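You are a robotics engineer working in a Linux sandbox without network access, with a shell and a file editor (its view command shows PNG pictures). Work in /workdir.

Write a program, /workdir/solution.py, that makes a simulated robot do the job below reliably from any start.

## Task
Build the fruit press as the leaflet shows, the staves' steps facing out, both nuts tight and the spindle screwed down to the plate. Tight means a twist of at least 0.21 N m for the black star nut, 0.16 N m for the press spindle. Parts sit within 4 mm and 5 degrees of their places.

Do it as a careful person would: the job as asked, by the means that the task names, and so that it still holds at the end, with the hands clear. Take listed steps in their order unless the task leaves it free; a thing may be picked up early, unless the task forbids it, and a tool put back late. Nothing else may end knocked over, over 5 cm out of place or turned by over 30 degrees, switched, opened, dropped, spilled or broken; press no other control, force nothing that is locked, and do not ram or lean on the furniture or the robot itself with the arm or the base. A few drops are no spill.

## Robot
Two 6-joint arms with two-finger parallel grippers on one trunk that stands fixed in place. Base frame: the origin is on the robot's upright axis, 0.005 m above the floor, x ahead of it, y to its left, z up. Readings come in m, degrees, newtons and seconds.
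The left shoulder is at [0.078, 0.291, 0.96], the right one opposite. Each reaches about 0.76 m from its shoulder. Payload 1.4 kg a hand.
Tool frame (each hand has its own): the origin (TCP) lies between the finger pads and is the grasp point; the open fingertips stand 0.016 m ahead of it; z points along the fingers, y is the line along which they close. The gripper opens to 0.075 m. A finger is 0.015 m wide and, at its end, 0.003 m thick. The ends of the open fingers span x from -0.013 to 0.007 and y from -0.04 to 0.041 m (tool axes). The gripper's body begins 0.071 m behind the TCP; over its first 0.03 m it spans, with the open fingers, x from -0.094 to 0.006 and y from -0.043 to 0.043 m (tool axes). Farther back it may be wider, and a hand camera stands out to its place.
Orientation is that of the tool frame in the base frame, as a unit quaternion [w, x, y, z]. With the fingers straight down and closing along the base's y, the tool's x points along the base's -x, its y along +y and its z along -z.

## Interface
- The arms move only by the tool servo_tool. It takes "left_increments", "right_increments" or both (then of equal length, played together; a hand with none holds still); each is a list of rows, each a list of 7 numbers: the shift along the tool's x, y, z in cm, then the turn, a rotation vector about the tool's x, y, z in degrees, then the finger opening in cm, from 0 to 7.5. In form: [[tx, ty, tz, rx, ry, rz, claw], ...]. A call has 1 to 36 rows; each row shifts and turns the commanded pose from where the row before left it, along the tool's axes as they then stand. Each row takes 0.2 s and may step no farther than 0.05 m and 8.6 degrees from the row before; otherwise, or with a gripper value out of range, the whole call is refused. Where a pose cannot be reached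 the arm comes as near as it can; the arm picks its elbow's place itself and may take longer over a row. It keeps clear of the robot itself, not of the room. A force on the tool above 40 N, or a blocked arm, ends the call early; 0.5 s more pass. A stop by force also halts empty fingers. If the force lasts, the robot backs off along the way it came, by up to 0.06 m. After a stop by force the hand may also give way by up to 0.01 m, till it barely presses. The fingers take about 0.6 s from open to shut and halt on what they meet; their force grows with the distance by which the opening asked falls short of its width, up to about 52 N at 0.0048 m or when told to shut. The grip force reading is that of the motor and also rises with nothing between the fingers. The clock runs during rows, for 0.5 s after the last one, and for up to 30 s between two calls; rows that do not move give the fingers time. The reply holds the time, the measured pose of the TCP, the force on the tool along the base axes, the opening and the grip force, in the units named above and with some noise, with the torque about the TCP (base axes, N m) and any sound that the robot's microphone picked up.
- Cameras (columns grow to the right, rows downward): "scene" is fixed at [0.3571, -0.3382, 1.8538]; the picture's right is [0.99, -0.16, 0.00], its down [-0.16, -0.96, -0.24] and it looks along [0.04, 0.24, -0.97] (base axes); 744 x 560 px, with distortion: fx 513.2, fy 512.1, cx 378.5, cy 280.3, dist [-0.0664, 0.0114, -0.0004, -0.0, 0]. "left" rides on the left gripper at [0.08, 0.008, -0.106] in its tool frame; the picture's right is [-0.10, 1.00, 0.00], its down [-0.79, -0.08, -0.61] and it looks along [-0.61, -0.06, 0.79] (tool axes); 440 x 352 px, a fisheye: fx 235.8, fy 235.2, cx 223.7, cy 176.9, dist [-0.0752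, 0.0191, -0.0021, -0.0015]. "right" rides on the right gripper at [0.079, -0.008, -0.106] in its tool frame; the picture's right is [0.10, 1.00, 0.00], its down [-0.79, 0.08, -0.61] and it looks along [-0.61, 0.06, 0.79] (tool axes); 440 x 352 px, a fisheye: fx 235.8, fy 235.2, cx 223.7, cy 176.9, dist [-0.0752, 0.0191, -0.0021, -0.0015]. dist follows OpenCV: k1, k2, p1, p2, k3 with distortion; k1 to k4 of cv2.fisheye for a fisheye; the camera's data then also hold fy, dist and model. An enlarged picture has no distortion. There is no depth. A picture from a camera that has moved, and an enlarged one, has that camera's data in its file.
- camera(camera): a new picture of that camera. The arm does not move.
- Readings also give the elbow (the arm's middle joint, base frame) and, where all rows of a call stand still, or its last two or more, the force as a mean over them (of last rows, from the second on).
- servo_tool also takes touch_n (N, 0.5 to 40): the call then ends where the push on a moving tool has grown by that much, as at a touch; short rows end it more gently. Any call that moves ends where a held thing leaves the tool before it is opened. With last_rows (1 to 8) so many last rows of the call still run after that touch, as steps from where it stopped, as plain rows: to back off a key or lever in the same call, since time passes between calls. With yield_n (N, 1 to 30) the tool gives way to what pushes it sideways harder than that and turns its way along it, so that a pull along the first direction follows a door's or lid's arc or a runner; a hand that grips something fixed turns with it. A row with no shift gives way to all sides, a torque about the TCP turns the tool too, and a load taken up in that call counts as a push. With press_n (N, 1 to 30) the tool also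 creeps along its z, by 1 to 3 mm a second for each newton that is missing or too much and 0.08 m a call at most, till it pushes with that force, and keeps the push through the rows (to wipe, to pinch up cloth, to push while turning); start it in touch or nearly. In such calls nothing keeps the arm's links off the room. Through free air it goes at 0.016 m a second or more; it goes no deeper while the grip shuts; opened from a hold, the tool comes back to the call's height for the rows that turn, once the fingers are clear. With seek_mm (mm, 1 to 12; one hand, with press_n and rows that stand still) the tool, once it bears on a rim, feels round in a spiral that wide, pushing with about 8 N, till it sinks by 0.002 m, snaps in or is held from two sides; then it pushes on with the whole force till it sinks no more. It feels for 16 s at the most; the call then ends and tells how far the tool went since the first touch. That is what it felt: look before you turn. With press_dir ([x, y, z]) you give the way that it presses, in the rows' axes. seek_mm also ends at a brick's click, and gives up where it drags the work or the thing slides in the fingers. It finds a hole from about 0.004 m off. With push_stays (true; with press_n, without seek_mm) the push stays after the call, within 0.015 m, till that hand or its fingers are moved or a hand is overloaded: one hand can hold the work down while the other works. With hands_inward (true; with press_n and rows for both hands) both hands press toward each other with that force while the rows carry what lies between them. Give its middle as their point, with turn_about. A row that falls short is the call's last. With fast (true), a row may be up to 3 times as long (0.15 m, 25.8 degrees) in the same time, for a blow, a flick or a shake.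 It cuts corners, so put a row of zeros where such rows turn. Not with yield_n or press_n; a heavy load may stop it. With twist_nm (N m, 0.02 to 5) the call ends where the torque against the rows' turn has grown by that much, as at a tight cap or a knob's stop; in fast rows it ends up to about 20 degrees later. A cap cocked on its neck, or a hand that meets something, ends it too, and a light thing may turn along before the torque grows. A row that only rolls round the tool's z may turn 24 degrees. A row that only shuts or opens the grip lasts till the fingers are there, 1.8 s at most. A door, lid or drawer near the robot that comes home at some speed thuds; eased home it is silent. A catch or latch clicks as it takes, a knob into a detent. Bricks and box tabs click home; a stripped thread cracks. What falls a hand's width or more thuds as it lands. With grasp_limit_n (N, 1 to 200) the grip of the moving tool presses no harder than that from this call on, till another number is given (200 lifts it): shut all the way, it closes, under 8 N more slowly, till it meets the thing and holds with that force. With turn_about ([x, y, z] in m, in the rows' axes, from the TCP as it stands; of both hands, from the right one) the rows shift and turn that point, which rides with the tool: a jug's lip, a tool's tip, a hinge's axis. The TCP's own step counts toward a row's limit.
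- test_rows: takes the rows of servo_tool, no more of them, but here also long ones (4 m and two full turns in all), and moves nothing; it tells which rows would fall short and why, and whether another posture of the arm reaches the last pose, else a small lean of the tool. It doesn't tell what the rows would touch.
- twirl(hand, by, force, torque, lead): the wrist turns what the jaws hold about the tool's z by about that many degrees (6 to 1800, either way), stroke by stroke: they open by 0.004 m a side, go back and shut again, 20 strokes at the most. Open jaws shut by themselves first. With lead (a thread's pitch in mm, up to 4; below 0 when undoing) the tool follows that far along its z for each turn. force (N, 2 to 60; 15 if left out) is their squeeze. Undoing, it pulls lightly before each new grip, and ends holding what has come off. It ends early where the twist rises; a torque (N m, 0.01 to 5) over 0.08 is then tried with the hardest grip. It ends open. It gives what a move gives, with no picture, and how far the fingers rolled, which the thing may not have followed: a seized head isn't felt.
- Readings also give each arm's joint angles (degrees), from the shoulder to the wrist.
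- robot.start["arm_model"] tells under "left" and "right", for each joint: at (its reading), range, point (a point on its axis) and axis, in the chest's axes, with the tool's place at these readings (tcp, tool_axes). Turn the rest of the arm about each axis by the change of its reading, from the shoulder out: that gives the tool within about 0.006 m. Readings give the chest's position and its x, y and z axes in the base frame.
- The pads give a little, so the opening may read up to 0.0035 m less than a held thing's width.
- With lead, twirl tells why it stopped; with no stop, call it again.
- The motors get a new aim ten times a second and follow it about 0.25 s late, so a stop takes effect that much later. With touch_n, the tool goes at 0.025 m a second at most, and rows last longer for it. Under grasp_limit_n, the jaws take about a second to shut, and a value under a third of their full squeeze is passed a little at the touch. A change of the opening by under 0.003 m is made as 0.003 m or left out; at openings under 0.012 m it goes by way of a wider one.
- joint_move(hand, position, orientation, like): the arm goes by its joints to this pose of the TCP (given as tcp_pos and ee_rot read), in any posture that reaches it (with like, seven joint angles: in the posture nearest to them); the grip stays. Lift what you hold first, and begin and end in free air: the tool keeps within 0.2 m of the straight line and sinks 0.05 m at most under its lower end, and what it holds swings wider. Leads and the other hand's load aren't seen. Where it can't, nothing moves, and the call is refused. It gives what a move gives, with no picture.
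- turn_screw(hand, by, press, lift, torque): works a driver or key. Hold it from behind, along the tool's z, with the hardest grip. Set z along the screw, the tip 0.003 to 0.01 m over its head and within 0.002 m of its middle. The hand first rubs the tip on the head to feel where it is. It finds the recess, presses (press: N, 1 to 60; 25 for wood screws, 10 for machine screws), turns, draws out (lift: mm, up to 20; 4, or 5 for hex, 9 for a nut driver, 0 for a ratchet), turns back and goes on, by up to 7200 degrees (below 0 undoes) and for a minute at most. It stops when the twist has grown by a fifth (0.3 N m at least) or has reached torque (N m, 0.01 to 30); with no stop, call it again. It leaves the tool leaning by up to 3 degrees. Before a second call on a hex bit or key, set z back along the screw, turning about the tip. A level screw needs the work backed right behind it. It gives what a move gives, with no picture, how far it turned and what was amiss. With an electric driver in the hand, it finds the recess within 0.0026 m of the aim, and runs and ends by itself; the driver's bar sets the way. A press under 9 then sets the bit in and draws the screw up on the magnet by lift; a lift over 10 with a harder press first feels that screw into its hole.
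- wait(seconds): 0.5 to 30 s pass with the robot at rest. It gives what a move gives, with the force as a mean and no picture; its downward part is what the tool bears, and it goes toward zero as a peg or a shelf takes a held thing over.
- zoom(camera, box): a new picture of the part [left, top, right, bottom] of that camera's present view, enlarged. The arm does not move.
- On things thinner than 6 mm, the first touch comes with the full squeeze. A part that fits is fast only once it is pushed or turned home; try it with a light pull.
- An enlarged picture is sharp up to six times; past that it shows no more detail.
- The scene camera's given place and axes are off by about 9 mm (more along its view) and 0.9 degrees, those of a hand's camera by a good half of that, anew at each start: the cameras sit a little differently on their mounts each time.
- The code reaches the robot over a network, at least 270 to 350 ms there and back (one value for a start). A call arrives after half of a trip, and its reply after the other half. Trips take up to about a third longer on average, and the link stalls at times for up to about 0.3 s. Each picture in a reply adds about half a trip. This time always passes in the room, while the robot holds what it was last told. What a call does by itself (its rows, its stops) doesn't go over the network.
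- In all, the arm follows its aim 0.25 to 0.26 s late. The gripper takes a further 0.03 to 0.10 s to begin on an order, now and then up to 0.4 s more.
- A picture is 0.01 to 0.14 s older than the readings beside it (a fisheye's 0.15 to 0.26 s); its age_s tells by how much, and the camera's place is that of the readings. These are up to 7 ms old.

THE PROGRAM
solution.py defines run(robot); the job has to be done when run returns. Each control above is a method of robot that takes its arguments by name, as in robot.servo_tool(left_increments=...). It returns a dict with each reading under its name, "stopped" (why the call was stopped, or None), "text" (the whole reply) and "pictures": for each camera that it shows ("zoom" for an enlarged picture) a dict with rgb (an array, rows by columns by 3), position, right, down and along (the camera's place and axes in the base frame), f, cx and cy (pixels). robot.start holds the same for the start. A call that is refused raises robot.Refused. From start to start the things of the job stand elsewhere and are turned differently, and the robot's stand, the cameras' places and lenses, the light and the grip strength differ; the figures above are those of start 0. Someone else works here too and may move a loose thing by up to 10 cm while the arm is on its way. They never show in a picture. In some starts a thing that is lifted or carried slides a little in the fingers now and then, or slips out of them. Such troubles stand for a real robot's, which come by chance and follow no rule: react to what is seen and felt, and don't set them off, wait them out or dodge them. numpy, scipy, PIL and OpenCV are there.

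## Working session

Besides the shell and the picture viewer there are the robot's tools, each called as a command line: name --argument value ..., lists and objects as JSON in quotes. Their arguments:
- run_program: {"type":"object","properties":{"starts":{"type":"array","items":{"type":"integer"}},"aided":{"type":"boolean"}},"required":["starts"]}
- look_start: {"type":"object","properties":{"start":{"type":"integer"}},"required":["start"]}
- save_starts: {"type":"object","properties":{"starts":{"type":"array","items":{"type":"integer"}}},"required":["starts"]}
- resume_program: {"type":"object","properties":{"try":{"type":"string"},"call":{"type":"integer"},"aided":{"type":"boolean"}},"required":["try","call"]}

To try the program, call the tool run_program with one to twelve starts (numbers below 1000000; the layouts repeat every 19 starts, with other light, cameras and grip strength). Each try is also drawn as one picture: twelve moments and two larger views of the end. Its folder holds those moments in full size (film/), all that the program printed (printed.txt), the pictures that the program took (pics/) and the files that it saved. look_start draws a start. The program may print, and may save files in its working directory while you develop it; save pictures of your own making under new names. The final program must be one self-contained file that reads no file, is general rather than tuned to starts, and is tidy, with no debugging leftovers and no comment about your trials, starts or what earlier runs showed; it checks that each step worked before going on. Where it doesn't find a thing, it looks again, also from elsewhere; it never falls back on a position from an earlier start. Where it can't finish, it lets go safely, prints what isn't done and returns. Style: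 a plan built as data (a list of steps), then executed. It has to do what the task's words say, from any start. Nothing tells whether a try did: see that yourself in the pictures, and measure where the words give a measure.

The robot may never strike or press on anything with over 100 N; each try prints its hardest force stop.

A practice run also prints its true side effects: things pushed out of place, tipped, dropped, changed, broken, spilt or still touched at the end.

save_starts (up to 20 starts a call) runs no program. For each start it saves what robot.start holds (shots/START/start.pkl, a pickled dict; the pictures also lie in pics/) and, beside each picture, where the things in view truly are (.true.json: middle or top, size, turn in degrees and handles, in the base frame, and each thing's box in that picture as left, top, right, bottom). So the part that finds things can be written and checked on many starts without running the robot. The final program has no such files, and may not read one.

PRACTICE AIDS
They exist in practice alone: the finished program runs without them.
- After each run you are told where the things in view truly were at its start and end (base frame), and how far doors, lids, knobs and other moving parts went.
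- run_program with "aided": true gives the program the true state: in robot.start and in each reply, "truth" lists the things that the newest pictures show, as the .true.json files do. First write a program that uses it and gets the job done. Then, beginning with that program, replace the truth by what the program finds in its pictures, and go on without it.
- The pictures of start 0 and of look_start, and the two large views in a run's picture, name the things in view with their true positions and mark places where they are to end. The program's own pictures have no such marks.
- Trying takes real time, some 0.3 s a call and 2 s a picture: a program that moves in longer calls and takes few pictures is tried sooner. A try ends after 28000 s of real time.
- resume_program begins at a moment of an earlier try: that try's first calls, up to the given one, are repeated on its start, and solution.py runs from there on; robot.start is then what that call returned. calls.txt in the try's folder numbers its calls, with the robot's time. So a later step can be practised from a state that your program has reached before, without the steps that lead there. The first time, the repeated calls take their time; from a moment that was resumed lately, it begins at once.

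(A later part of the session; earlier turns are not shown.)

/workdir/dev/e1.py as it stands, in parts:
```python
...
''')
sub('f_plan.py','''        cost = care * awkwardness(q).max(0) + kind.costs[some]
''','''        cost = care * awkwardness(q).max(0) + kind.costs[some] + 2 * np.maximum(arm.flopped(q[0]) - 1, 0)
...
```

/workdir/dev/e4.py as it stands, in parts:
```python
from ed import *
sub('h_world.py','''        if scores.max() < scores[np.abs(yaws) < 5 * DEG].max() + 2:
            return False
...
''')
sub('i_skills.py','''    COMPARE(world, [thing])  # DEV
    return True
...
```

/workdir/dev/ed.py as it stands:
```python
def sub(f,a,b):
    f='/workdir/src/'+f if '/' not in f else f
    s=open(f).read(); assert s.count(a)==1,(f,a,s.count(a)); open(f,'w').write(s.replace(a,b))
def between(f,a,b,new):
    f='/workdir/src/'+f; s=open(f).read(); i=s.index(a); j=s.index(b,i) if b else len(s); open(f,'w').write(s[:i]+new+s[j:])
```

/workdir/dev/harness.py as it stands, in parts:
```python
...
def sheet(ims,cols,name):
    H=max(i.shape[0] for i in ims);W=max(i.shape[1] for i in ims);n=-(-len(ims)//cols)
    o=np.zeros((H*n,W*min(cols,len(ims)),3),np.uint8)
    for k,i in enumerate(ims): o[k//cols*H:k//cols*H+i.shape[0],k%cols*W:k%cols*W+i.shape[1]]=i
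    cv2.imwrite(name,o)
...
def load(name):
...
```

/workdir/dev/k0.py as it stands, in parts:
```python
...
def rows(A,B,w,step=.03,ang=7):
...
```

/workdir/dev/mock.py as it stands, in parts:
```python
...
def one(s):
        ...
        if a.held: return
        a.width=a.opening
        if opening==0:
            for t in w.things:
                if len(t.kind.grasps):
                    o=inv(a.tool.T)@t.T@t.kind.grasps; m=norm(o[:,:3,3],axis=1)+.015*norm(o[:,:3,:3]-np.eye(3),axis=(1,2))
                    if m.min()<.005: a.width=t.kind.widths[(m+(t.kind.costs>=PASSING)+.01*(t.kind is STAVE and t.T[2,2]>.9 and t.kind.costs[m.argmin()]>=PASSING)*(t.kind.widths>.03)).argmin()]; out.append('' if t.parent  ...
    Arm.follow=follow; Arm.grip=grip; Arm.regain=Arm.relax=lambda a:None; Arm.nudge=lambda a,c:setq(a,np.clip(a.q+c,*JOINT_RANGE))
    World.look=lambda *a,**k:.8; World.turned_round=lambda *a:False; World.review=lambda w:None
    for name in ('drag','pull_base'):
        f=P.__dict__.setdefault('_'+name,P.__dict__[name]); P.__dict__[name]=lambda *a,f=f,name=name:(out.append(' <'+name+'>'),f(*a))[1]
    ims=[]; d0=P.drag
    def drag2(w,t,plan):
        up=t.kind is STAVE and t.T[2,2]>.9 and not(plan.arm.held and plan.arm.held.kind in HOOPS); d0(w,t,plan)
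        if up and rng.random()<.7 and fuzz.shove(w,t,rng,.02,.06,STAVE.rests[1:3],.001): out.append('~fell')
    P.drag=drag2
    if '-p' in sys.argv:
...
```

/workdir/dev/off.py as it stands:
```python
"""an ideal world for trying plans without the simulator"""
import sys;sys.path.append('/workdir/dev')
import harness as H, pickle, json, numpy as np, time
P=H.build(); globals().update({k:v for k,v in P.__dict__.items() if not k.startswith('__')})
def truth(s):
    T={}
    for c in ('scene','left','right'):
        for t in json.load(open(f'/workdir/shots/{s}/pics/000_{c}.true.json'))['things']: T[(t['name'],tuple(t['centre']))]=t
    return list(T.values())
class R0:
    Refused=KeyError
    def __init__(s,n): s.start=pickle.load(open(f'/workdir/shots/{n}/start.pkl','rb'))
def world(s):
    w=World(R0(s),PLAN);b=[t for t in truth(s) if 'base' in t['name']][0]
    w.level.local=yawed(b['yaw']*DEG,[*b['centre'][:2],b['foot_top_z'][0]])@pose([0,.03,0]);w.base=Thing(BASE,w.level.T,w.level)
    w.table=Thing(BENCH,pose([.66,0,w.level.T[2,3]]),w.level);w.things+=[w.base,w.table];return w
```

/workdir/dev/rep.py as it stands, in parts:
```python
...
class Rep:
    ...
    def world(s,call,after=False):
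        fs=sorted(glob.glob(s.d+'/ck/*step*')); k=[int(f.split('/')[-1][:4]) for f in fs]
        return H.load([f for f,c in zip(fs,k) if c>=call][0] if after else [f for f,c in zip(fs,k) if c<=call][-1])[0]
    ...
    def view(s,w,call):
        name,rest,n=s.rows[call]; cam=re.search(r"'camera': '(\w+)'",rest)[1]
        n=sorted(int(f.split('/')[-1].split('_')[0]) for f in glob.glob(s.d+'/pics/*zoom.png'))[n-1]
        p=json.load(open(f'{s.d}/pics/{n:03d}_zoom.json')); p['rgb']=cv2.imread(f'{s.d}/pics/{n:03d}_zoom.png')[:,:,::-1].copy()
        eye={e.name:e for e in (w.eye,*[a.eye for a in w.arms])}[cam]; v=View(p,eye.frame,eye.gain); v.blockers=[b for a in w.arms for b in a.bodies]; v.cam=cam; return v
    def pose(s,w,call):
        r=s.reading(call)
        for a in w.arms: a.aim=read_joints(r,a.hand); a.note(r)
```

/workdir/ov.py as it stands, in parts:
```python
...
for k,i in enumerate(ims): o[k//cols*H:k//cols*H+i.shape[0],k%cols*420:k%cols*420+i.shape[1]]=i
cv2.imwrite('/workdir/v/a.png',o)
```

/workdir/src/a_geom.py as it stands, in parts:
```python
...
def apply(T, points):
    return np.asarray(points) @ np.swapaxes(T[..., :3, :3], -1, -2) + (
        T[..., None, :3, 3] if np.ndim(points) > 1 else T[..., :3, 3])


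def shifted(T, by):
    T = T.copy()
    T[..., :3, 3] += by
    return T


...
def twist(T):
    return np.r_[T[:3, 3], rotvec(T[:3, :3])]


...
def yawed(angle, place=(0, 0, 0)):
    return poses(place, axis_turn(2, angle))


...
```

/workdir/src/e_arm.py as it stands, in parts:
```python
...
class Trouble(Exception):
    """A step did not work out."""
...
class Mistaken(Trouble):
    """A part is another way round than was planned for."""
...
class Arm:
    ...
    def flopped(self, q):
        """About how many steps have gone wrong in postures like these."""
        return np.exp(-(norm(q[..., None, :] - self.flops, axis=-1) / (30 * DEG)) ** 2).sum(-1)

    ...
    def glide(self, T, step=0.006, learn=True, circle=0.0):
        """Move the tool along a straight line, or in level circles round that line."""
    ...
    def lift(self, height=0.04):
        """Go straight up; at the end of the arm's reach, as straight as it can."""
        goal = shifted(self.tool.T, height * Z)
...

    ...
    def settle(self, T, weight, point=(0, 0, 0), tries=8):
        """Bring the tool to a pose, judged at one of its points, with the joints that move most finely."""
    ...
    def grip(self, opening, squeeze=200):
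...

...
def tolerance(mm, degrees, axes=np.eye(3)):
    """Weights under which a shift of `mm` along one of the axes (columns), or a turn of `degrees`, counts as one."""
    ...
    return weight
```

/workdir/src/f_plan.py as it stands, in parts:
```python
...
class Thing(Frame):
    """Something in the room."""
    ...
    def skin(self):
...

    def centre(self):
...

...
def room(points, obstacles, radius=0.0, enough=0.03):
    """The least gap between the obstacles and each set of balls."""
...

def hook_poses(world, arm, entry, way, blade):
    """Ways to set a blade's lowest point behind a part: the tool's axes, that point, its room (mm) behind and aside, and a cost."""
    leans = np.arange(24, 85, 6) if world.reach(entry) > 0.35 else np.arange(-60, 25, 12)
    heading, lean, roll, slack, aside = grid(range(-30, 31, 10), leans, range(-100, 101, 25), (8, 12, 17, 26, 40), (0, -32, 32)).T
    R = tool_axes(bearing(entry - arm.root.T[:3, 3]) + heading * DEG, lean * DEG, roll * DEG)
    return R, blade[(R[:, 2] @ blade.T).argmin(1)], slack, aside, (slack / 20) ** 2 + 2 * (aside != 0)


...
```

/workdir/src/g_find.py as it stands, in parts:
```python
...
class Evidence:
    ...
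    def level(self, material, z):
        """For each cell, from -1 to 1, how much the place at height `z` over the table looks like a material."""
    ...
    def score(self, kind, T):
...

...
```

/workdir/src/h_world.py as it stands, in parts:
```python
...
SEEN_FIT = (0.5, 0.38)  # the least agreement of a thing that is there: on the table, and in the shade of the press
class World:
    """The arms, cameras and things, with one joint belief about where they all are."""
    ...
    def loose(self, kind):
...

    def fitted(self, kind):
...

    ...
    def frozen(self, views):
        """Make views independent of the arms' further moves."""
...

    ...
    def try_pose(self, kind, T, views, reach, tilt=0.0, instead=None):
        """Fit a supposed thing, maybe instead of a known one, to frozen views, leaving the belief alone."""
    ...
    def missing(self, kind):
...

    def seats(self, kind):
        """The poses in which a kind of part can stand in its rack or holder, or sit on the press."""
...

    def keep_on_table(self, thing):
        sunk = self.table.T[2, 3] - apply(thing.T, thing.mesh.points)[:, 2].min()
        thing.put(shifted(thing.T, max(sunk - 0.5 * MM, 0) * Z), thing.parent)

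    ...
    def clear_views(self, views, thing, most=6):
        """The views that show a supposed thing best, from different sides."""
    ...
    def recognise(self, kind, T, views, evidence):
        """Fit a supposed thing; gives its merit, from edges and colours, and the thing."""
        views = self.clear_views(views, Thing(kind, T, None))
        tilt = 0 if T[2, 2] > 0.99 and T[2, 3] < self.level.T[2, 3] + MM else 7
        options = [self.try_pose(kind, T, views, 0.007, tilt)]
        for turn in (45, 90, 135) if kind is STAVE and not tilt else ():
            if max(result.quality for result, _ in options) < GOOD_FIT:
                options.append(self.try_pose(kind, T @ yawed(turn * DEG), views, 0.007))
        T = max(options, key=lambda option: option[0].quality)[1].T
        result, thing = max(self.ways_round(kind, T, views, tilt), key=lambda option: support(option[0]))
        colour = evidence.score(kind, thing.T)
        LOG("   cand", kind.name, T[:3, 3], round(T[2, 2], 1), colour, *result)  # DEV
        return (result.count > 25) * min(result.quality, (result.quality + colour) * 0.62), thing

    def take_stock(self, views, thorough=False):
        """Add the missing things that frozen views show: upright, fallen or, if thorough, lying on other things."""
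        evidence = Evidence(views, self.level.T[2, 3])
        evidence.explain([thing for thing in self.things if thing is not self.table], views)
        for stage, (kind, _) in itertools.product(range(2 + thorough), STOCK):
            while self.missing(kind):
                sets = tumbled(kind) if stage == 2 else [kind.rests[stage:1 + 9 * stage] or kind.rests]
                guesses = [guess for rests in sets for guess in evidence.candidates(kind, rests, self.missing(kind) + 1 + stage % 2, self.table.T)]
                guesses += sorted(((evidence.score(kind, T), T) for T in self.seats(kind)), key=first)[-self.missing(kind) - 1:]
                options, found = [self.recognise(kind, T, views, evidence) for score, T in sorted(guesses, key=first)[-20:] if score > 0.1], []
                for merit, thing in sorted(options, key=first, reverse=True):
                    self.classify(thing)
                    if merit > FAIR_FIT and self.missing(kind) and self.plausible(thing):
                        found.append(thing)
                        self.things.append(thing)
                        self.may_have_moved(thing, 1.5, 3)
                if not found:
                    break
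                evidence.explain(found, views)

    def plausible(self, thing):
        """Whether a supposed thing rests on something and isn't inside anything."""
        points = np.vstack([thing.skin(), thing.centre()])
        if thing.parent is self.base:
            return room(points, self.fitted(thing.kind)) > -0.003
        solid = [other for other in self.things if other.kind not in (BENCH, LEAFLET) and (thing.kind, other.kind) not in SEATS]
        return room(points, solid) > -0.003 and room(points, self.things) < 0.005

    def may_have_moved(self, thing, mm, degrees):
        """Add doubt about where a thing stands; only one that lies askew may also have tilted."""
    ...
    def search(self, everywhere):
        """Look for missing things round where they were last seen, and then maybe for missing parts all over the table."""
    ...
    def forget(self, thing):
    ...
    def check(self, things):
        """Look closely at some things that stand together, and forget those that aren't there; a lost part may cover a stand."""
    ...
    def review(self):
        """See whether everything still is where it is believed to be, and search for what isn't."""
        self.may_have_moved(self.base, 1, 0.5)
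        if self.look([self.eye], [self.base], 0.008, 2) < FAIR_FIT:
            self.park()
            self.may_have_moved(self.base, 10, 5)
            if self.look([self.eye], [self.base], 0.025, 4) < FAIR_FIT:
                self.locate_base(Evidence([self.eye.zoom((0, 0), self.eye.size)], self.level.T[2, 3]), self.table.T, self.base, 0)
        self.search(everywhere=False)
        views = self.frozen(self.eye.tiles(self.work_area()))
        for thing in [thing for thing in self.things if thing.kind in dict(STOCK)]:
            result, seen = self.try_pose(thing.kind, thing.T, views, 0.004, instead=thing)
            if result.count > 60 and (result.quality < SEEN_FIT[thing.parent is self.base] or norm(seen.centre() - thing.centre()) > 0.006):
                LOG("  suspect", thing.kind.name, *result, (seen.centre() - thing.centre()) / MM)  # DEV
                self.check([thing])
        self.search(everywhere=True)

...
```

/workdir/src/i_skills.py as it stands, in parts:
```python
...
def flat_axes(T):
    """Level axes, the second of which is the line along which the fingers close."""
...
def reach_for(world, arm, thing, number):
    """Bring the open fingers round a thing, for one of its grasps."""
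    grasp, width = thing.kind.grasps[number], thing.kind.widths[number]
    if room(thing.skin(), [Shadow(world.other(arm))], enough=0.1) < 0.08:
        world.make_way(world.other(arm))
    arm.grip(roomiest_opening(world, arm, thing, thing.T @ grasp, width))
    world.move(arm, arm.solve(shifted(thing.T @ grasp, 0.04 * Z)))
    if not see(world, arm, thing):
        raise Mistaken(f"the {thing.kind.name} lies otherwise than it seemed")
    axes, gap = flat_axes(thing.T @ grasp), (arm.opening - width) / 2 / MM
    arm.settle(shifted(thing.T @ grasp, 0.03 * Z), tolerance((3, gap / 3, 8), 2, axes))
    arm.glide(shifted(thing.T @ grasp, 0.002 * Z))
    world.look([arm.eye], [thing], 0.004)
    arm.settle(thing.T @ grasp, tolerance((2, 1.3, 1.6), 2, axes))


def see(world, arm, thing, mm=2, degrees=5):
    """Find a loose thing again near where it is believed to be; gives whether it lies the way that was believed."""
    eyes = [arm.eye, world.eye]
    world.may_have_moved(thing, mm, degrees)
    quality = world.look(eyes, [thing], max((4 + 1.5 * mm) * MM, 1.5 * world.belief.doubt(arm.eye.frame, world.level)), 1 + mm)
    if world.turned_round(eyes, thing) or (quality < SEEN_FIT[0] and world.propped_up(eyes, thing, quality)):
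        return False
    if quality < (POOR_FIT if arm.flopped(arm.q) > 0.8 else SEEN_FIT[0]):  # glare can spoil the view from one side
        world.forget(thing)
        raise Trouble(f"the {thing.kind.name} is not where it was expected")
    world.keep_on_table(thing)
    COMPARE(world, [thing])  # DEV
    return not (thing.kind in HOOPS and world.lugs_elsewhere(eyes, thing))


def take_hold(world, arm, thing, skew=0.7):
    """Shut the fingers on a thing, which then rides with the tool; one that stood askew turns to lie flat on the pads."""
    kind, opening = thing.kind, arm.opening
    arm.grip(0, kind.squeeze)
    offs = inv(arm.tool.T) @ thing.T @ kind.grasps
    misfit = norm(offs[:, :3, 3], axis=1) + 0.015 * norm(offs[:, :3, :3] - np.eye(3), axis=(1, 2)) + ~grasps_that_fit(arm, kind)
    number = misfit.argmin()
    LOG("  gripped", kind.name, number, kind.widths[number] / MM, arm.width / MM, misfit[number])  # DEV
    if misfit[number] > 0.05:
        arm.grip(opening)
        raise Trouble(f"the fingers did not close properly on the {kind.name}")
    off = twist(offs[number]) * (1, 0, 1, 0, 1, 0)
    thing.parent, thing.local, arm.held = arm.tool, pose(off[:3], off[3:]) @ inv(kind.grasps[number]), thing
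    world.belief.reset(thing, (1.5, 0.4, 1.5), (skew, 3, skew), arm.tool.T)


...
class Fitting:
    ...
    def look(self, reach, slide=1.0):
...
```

```bash
cd /workdir/dev; cat > e5.py <<'E'
from ed import *
between('i_skills.py','''    if not see(world, arm, thing):''','def see(','''    for again in (True, False):
        if not see(world, arm, thing):
            raise Mistaken(f"the {thing.kind.name} lies otherwise than it seemed")
        axes, gap = flat_axes(thing.T @ grasp), (arm.opening - width) / 2 / MM
        arm.settle(shifted(thing.T @ grasp, 0.03 * Z), tolerance((3, gap / 3, 8), 2, axes))
        arm.glide(shifted(thing.T @ grasp, 0.002 * Z))
        world.look([arm.eye], [thing], 0.004)
        if arm.settle(thing.T @ grasp, tolerance((2, 1.3, 1.6), 2, axes)) < 4.5 or not again:
            break
        arm.glide(shifted(thing.T @ grasp, 0.04 * Z), learn=False)  # a finger has landed on something


''')
sub('i_skills.py','''        arm.grip(opening)
        raise Trouble(f"the fingers did not close''','''        arm.grip(opening)
        if arm.flopped(arm.q) > 0.8 and thing.parent is world.level:  # not for the first time: find it afresh
            arm.lift(0.06)
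            world.forget(thing)
        raise Trouble(f"the fingers did not close''')
E
python e5.py; awk '{n=substr($1,2)+0} n>=960&&n<=983' ../runs/047_start1041/log.txt | grep cand | sed 's/  */ /g' | sort -k11 -n -r | awk '{print}' | cut -c1-100 | sort -t']' -k3 | awk '$(NF-1)>0.42' | head; grep -n "cand steel" ../runs/047_start1041/log.txt | sed 's/  */ /g' | awk '$(NF-1)>0.52' | cut -c1-110 | head -30; ls ../runs/047_start1041/ck | tail -n +12 | head -30 | tr '\n' ' '
```

```text
[983 1471] cand steel hoop [ 0.92 -0.15 0.78] 0.9 0.074 0.538 620.0
[983 1471] cand steel hoop [ 0.55 -0.2 0.75] 1.0 0.051 0.458 283.15
[983 1471] cand steel hoop [ 0.55 -0.2 0.74] 1.0 0.137 0.436 266.85
59:[99 141] cand steel hoop [ 0.75 -0.33 0.74] 1.0 0.389 0.809 626.9
722:[983 1471] cand steel hoop [ 0.92 -0.15 0.78] 0.9 0.074 0.538 620.0
767:[1030 1552] cand steel hoop [ 0.92 -0.19 0.74] 1.0 0.027 0.569 312.9
798:[1030 1552] cand steel hoop [0.88 0.49 0.78] 1.0 0.209 0.555 40.05
800:[1030 1552] cand steel hoop [0.68 0.58 0.85] 0.9 0.111 0.569 90.75
801:[1030 1552] cand steel hoop [0.85 0.48 0.78] 1.0 0.276 0.562 41.4
802:[1030 1552] cand steel hoop [0.84 0.52 0.77] 1.0 0.298 0.555 31.05
803:[1030 1552] cand steel hoop [0.82 0.54 0.76] 1.0 0.354 0.555 37.7
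815:[1058 1630] cand steel hoop [ 0.92 -0.16 0.74] 1.0 0.037 0.556 293.05
836:[1058 1630] cand steel hoop [ 0.92 -0.14 0.78] 0.9 0.064 0.552 531.1
850:[1058 1630] cand steel hoop [0.85 0.46 0.8 ] 0.9 0.134 0.705 124.4
852:[1058 1630] cand steel hoop [0.9 0.51 0.78] 0.9 0.107 0.704 114.35
853:[1058 1630] cand steel hoop [0.86 0.49 0.79] 0.9 0.161 0.708 116.7
859:[1080 1686] cand steel hoop [ 0.9 -0.03 0.74] 1.0 -0.031 0.603 178.4
865:[1080 1686] cand steel hoop [ 0.9 -0.03 0.74] 1.0 0.006 0.612 167.7
911:[1106 1756] cand steel hoop [ 0.92 -0.13 0.74] 1.0 0.022 0.585 92.25
933:[1106 1756] cand steel hoop [ 0.92 -0.14 0.76] 1.0 -0.015 0.605 143.05
936:[1106 1756] cand steel hoop [ 0.92 -0.14 0.77] 1.0 0.026 0.528 327.8
954:[1128 1812] cand steel hoop [ 0.92 -0.16 0.74] 1.0 0.038 0.565 265.9
959:[1128 1812] cand steel hoop [ 0.92 -0.19 0.74] 1.0 0.043 0.57 228.35
960:[1128 1812] cand steel hoop [ 0.92 -0.16 0.74] 1.0 0.035 0.571 270.05
1077:[1174 1936] cand steel hoop [ 1.07 -0.68 0.77] 1.0 -0.047 0.529 70.4
1086:[1174 1936] cand steel hoop [ 1.15 -0.6 0.77] 1.0 0.156 0.67 28.05
1090:[1174 1936] cand steel hoop [ 1.07 -0.69 0.75] 1.0 -0.008 0.55 62.45
1092:[1174 1936] cand steel hoop [ 1.15 -0.61 0.76] 1.0 0.177 0.581 15.35
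1093:[1174 1936] cand steel hoop [ 1.07 -0.68 0.76] 1.0 0.157 0.61 36.0
1103:[1196 1997] cand steel hoop [ 0.92 -0.19 0.74] 1.0 0.026 0.556 219.45
1141:[1196 1997] cand steel hoop [0.85 0.52 0.76] 0.9 -0.066 0.649 77.4
1145:[1218 2058] cand steel hoop [0.8 0.58 0.74] 1.0 0.132 0.533 33.8
1148:[1218 2058] cand steel hoop [0.8 0.58 0.74] 1.0 0.149 0.531 35.8
0928_1374.1_step10.pkl 0983_1471.1_search.pkl 1030_1551.7_search.pkl 1058_1629.5_search.pkl 1080_1686.5_search.pkl 1106_1756.2_search.pkl 1128_1812.1_search.pkl 1150_1868.2_search.pkl 1174_1936.2_search.pkl 1196_1997.2_search.pkl 1218_2057.5_search.pkl 1241_2109.2_search.pkl 1263_2159.9_search.pkl 1285_2211.2_search.pkl 1307_2262.8_search.pkl 1307_2262.8_step9.pkl 1320_2262.8_search.pkl 1366_2392.6_search.pkl 1388_2449.7_search.pkl 1414_2519.5_search.pkl 1436_2575.2_search.pkl 1458_2631.4_search.pkl 1482_2699.3_search.pkl 1504_2760.1_search.pkl 1526_2820.4_search.pkl 1549_2877.8_search.pkl 1571_2931.9_search.pkl 1593_2984.3_search.pkl 1615_3038.8_search.pkl 1615_3038.8_step9.pkl 
```

```bash
cd /workdir; grep -c "a finger has landed\|find it afresh" src/i_skills.py; grep -n "cand steel" runs/047_start1041/log.txt | sed 's/  */ /g; s/\[ /[/' | grep "\[0.6[0-9]* -0.1" | cut -c1-110 | head; grep "searched" runs/047_start1041/log.txt | sed 's/  */ /g' | sed -n '14,18p'; cd dev; cat > t_h.py <<'E'
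from rep import *
w=H.load('/workdir/runs/047_start1041/ck/1615_3038.8_step9.pkl')[0]
for t in w.things:
    if t.kind in (STEEL_HOOP,STAVE): print(t.kind.name,t.parent is w.base,t.T[:3,3],twist(inv(w.base.T)@t.T)/np.repeat([MM,DEG],3),t.T[2,:3])
w,views,_=H.load('/workdir/runs/047_start1041/ck/0983_1471.1_search.pkl')
print(len(views),w.level.T[2,3],w.base.T[:3,3])
H.sheet([v.rgb[:,:,::-1].copy() for v in views],3,'/workdir/v/a.png')
E
python t_h.py
```

```text
2
848:[1058 1630] cand steel hoop [0.62 -0.16 0.91] 1.0 -0.085 0.451 291.6
889:[1080 1686] cand steel hoop [0.62 -0.17 0.85] 0.9 0.081 0.42 274.85
1034:[1150 1868] cand steel hoop [0.61 -0.18 0.77] 1.0 0.064 0.311 439.55
1038:[1150 1868] cand steel hoop [0.66 -0.15 0.77] 1.0 0.112 0.416 176.25
1251:[1307 2263] cand steel hoop [0.6 -0.17 0.9 ] 0.8 0.049 0.342 208.85
1405:[1366 2393] cand steel hoop [0.62 -0.17 0.9 ] 1.0 -0.082 0.45 285.05
1591:[1458 2631] cand steel hoop [0.6 -0.18 0.77] 1.0 0.05 0.306 486.9
1597:[1458 2631] cand steel hoop [0.65 -0.15 0.77] 1.0 0.113 0.413 185.95
1687:[1504 2760] cand steel hoop [0.65 -0.17 0.82] 1.0 0.088 0.323 224.2
[1307 2263] searched [ 0.75 -0.57 0.76] 2 ['steel hoop']
[1320 2263] searched [ 1.16 -0.46 0.78] 0 ['stave', 'steel hoop']
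[1366 2393] searched [0.48 0.01 0.76] 2 ['stave', 'steel hoop']
[1388 2450] searched [0.46 0.21 0.76] 2 ['stave', 'steel hoop']
[1414 2520] searched [ 0.49 -0.19 0.76] 2 ['stave', 'steel hoop']
stave True [ 0.59 -0.16  0.81] [  42.71  -41.42   59.89    0.08   -0.09 -134.66] [-0.  0.  1.]
stave True [ 0.56 -0.12  0.81] [  0.21 -57.78  59.96   0.16  -0.13 179.78] [ 0. -0.  1.]
stave True [ 0.63 -0.16  0.81] [ 58.99   0.52  60.     0.09   0.02 -90.18] [-0.  0.  1.]
stave True [ 0.68 -0.1   0.81] [ 0.36 58.95 60.24  0.23 -0.01 -0.85] [0. 0. 1.]
stave True [ 0.65 -0.06  0.81] [-41.2   42.43  60.2   -0.07   0.07  45.01] [-0. -0.  1.]
stave True [ 0.61 -0.05  0.81] [-58.69   0.38  60.15   0.02   0.06  89.88] [-0.  0.  1.]
stave True [ 0.57 -0.07  0.81] [-41.59 -40.84  59.97   0.24   0.26 135.03] [0. 0. 1.]
steel hoop False [0.84 0.53 0.77] [-578.63  333.72   26.27   15.5   -23.96  -72.27] [0.16 0.42 0.89]
4 0.7448727120548139 [ 0.62 -0.11  0.75]
```

View /workdir/v/a.png

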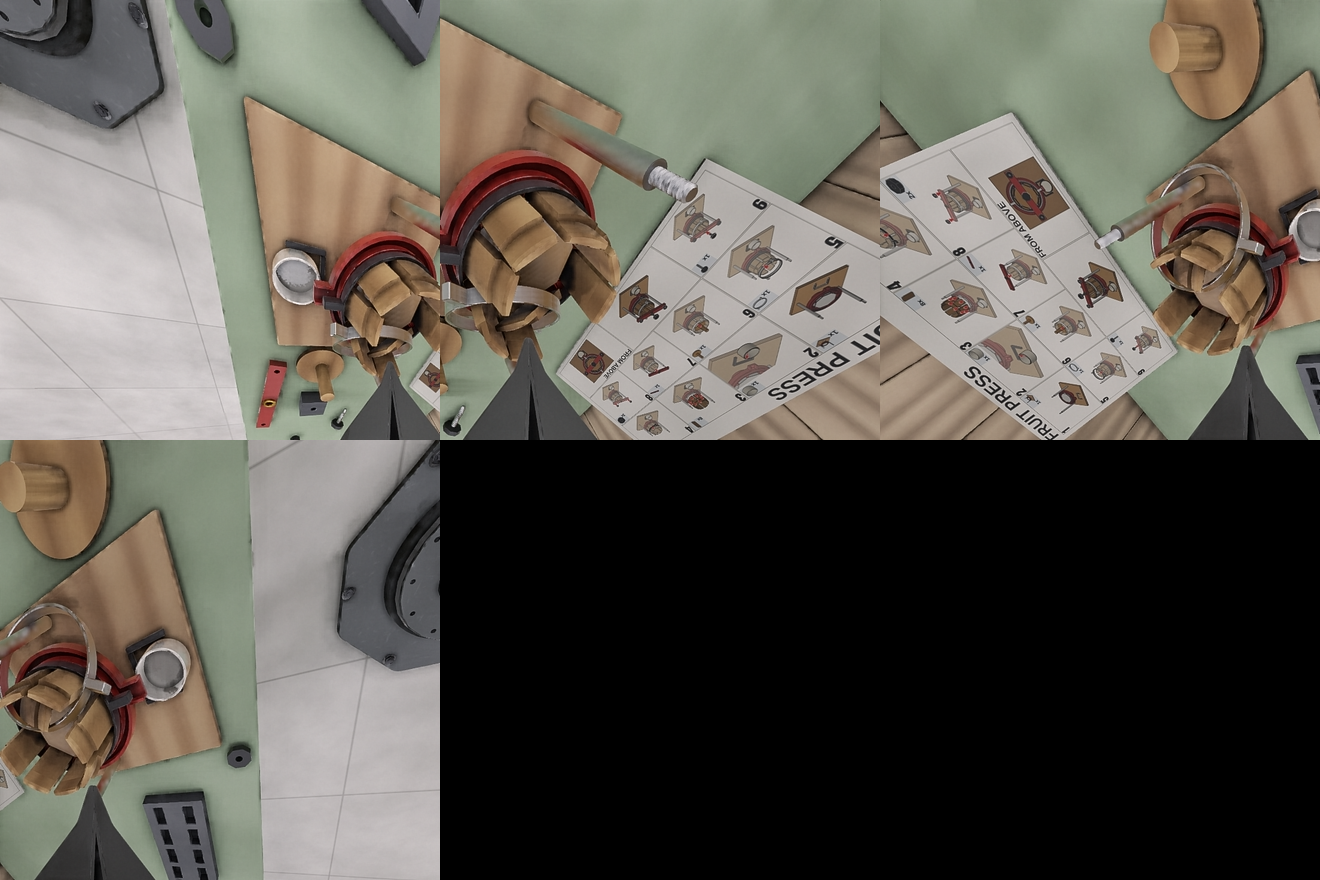

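```bash
cd /workdir; grep -h "TROUBLE.*left the tool" runs/0[34]*/log.txt | sed 's/.*in row \([0-9]*\).*\(lift:\|travel:\|put_down\).*/\1\2/' | cut -c1-12 | tr '\n' ' '; cd dev; cat > t_h.py <<'E'
from rep import *
P.LOG=lambda *a:print('  ',*[np.round(x,2) if not isinstance(x,str) else x for x in a[1:]]) if a[-2]>.5 else None
for run,c in (('046_start1033',1126),('046_start1027',1009),('047_start1046',1653),('046_start2003',1249)):
  for kind in (STEEL_HOOP,):
    R=Rep(run); w,views,_=H.load(glob.glob(f'{R.d}/ck/{c:04d}*search.pkl')[0])
    k=c; sv=[]
    while R.rows[k][0]=='zoom': sv.append(R.view(w,k)); k-=1
    t=w.fitted(kind)[0]; w.things.remove(t); t0=time.time()
    w.take_stock(views+w.frozen(sv)); print(run,kind.name,'missing',w.missing(kind),len(w.fitted(kind)),round(time.time()-t0))
E
python t_h.py
```

```text
5travel: 7lift: 27travel: 5travel: [1408 2374]  10lift: 8travel: 6travel: 7lift: [879 1667] T [276 478] TR [236 421] TR 6lift: 6travel: 10lift: 9lift: 6lift: 12travel: 6travel: 10lift: 9travel: 7lift: 5travel: 7travel: 10lift: 7travel: 9lift: 5travel: 5travel: 7lift: 6travel: 7lift: 10travel: 24travel:    steel hoop [0.84 0.09 0.74] 1.0 0.12 0.62 101.85
   steel hoop [0.85 0.14 0.74] 1.0 0.12 0.64 177.1
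   steel hoop [0.84 0.09 0.74] 1.0 0.12 0.61 103.55
046_start1033 steel hoop missing 1 0 3
046_start1027 steel hoop missing 1 0 3
   steel hoop [0.82 0.05 0.74] 1.0 0.1 0.5 90.05
   steel hoop [ 0.81 -0.08  0.74] 1.0 0.11 0.55 286.45
047_start1046 steel hoop missing 1 0 3
   steel hoop [0.54 0.17 0.88] 1.0 0.1 0.8 394.6
   steel hoop [0.54 0.17 0.88] 1.0 0.11 0.8 398.5
   steel hoop [0.58 0.28 0.75] 1.0 0.09 0.73 87.4
046_start2003 steel hoop missing 0 1 3
```

```bash
cd /workdir/dev; cat > e6.py <<'E'
from ed import *
sub('h_world.py','''    def keep_on_table(''','''    def perches(self, kind, views):
        """Poses, each with how well its edges agree, in which a hoop may sit or hang on the staves; steel shows no colour there."""
        slants = [pose(np.array([x, 0, z]) * MM, slope * DEG * Y) for x, z, slope in ((8, 143, 10), (32, 135, 20), (60, 115, 35), (60, 85, 5))]
        places = self.base.T @ np.array([yawed(a * DEG) @ slant @ yawed((90 - a) * DEG) for a in range(0, 360, 30) for slant in slants])
        views = self.clear_views(views, Thing(kind, places[0], None))
        options = [self.try_pose(kind, T, views, 0.016, 10) for T in (*self.seats(kind), *places)]
        return [(result.quality, thing.T) for result, thing in options if result.quality > SEEN_FIT[0] and result.count > 100]

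    def keep_on_table(''')
sub('h_world.py','''                options, found = [self.recognise''','''                guesses += self.perches(kind, views) if kind is STEEL_HOOP and stage == 1 and self.fitted(BLACK_HOOP) else []
                options, found = [self.recognise''')
sub('h_world.py','''        colour = evidence.score(kind, thing.T)
''','''        mirroring = kind is STEEL_HOOP and norm(thing.centre() - apply(self.base.T, 0.16 * Z)) < 0.11
        colour = 0.35 if mirroring else evidence.score(kind, thing.T)
''')
E
python e6.py; cat > t_h.py <<'E'
from rep import *
for run,c in (('047_start1041',983),('047_start1041',1080),('046_start1033',1126),('046_start1027',1009),('047_start1046',1653),('047_start1039',779)):
    kind=STEEL_HOOP; q=[]
    P.LOG=lambda *a:q.append(round(float(a[-2]),2)) if a[4]==.35 else None
    R=Rep(run); w,views,_=H.load(glob.glob(f'{R.d}/ck/{c:04d}*search.pkl')[0])
    k=c; sv=[]
    while R.rows[k][0]=='zoom': sv.append(R.view(w,k)); k-=1
    for t in w.fitted(kind)+w.loose(kind): w.things.remove(t)
    views=views+w.frozen(sv); t0=time.time()
    if c==779: print(run,[round(p[0],2) for p in w.perches(kind,views)]); continue
    w.take_stock(views); print(run,'missing',w.missing(kind),len(w.fitted(kind)),round(time.time()-t0),sorted(q)[::-1][:12],[twist(inv(w.base.T)@t.T)/np.repeat([MM,DEG],3) for t in w.things if t.kind is kind])
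E
python t_h.py
```

```text
047_start1041 missing 1 0 15 [] []
047_start1041 missing 1 0 13 [] []
046_start1033 missing 0 1 5 [0.76, 0.76, 0.75, 0.75, 0.75, 0.75, 0.75, 0.75, 0.75, 0.75, 0.74, 0.74] [array([ -2.2 ,  -0.53, 135.34,  -0.18,   0.36,  90.26])]
046_start1027 missing 1 0 17 [0.76, 0.76, 0.75, 0.75, 0.75, 0.75, 0.75, 0.75, 0.75, 0.75, 0.75, 0.75] []
047_start1046 missing 0 1 11 [0.77, 0.76, 0.76, 0.76, 0.76, 0.76, 0.76, 0.76, 0.75, 0.75, 0.75, 0.75] [array([  3.23,   0.89, 131.1 ,   0.76,  -1.05,  90.85])]
047_start1039 []
```

```bash
cd /workdir/dev; cat > e7.py <<'E'
from ed import *
sub('h_world.py','''        return room(points, solid) > -0.003 and''','''        solid = [other for other in solid if thing.kind not in HOOPS or other not in self.fitted(STAVE)]  # these give way
        return room(points, solid) > -0.003 and''')
sub('h_world.py','''                self.check([thing])
        self.search(everywhere=True)''','''                if result.quality > GOOD_FIT:
                    self.may_have_moved(thing, 5, 5)
                self.check([thing])
        self.search(everywhere=True)''')
E
python e7.py; sed -i "s/^for run,c in .*/for run,c in (('046_start1027',1009),):/" t_h.py; python t_h.py
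cat > t_c.py <<'E'
from rep import *
R=Rep('046_start1027'); w,_,_=H.load(glob.glob(f'{R.d}/ck/1009*search.pkl')[0])
for c in range(1010,1019):
    if R.rows[c][0]!='zoom': R.pose(w,c)
vs=[R.view(w,c) for c in (1019,1020)]; w.pictures=lambda *a:vs; w.peer=lambda *a:None
t=w.fitted(STEEL_HOOP)[0]; w.may_have_moved(t,5,5); w.check([t])
E
python t_c.py; grep -n "lugs_elsewhere\|turned_round" mock.py | cut -c1-60
```

```text
046_start1027 missing 1 0 17 [0.76, 0.76, 0.75, 0.75, 0.75, 0.75, 0.75, 0.75, 0.75, 0.75, 0.75, 0.75] []
[0 0]    fit 2 (0.61, 265) (0.75, 398)
[0 0]    fit 2 (0.32, 426) (0.75, 395)
[0 0]   checked steel hoop True False [ 1.75 -7.41 -0.2  -0.07  0.17  0.35]
42:    World.look=lambda *a,**k:.8; World.turned_round=lambd
```

```bash
cd /workdir/dev; cat > e8.py <<'E'
from ed import *
sub('h_world.py','''        points = np.vstack([thing.skin(), thing.centre()])
        if thing.parent''','''        points = thing.skin() if thing.kind in HOOPS else np.vstack([thing.skin(), thing.centre()])
        if thing.parent''')
sub('/workdir/dev/mock.py','World.turned_round=lambda','World.turned_round=World.lugs_elsewhere=lambda')
sub('f_plan.py','def hook_poses(world, arm, entry, way, blade):','def hook_poses(world, arm, entry, blade):')
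sub('f_plan.py','hook_poses(world, arm, entry, way, blade)','hook_poses(world, arm, entry, blade)')
E
python e8.py; python t_h.py; (time python mock.py 3 14) 2>&1 | tail -6 | cut -c1-200; python t_1026.py | awk '/fit/{next} {print}' | cut -c1-120
```

```text
046_start1027 missing 0 0 17 [0.76, 0.76, 0.75, 0.75, 0.75, 0.75, 0.75, 0.75, 0.75, 0.75, 0.75, 0.75] [array([  6.61,   0.74, 133.78,   0.5 ,   0.82,  81.89])]
 3 cupR r r r r r r l r l r blaL blaR steR plaR croR(2.4) nutR nutR spiR OK 38s {}
14 cupR r l l r l l r l l l blaL blaL steR steR plaR croR(2.4) nutR nutL spiR OK 45s {'lift/pick_up rack': -11, 'lift/pick_up spindle holder': -15}

real	0m45.642s
user	1m22.432s
sys	0m0.538s
046_start1026 False [ 2.84 -1.51  8.02 -5.14 -5.31  0.27]
046_start1026 False [ 3.59 -0.56  7.89 -5.25 -5.24  0.37]
046_start1026 the steel hoop is not where it was expected [ 0.  0.  0.  0.  0. -0.]
046_start1034 the crossbar is not where it was expected [ 0.19  0.55 -0.2   0.    0.   -0.1 ]
046_start1034 the crossbar is not where it was expected [ 0.18  0.79 -0.09  0.    0.   -0.03]
046_start1028 the black hoop is not where it was expected [-0.  0.  0.  0.  0. -0.]
```

```bash
cd /workdir && python dev/build.py && cp solution.py versions/v5.py && rm -rf versions/src_v5 && cp -r src versions/src_v5 && wc -l solution.py && cat dev/runner.py && cat dev/cfg.json
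```

```text
UNDEFINED top z
UNDEFINED top x
UNDEFINED top r
UNDEFINED top top
UNDEFINED top grasp
UNDEFINED top a
UNDEFINED top y
UNDEFINED top slot
UNDEFINED top hand
UNDEFINED top place
UNDEFINED top side
UNDEFINED top solid
UNDEFINED top k
/workdir/solution.py 2786 lines; longest 150
2786 solution.py
import sys;sys.path.append('/workdir/dev')
import harness as H, traceback, os, re, json, collections
def run(robot):
    P,r=H.begin(robot); P.print=H.LOG
    cfg=json.load(open('/workdir/dev/cfg.json')); n=H.which(robot); H.LOG('start',n,os.getcwd())
    if n not in cfg['full'] and cfg['short']: P.PLAN=[s for s in P.PLAN if not s.torque]
    if 'upto' in cfg: undone=P.undone; P.undone=lambda w:[s for s in undone(w) if any(s is t for t in P.PLAN[:cfg['upto']])]
    count=collections.Counter(); lift=P.Arm.lift
    def lift2(a,*h):
        lift(a,*h)
        if a.held and sys._getframe(1).f_code.co_name=='pick_up':
            k=a.held.kind.name; count[k]+=1
            if f'{k}{count[k]} ' in cfg['drop'].get(str(n),''):
                H.LOG('INJECTED DROP',k); lift(a,.03); a.grip(a.width+.012); a.robot.wait(seconds=.5); a.grip(0); raise P.Stopped('injected')
    P.Arm.lift=lift2
    try: P.run(r)
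    except Exception: H.LOG(traceback.format_exc()); print(traceback.format_exc()[-400:])
{"short":false,"full":[],"drop":{}}
```

```bash
cd /workdir && ls versions && cp dev/runner.py solution.py
```

```text
src_v1
src_v2
src_v2b
src_v3
src_v4
src_v5
v1.py
v2.py
v3.py
v4.py
v5.py
```

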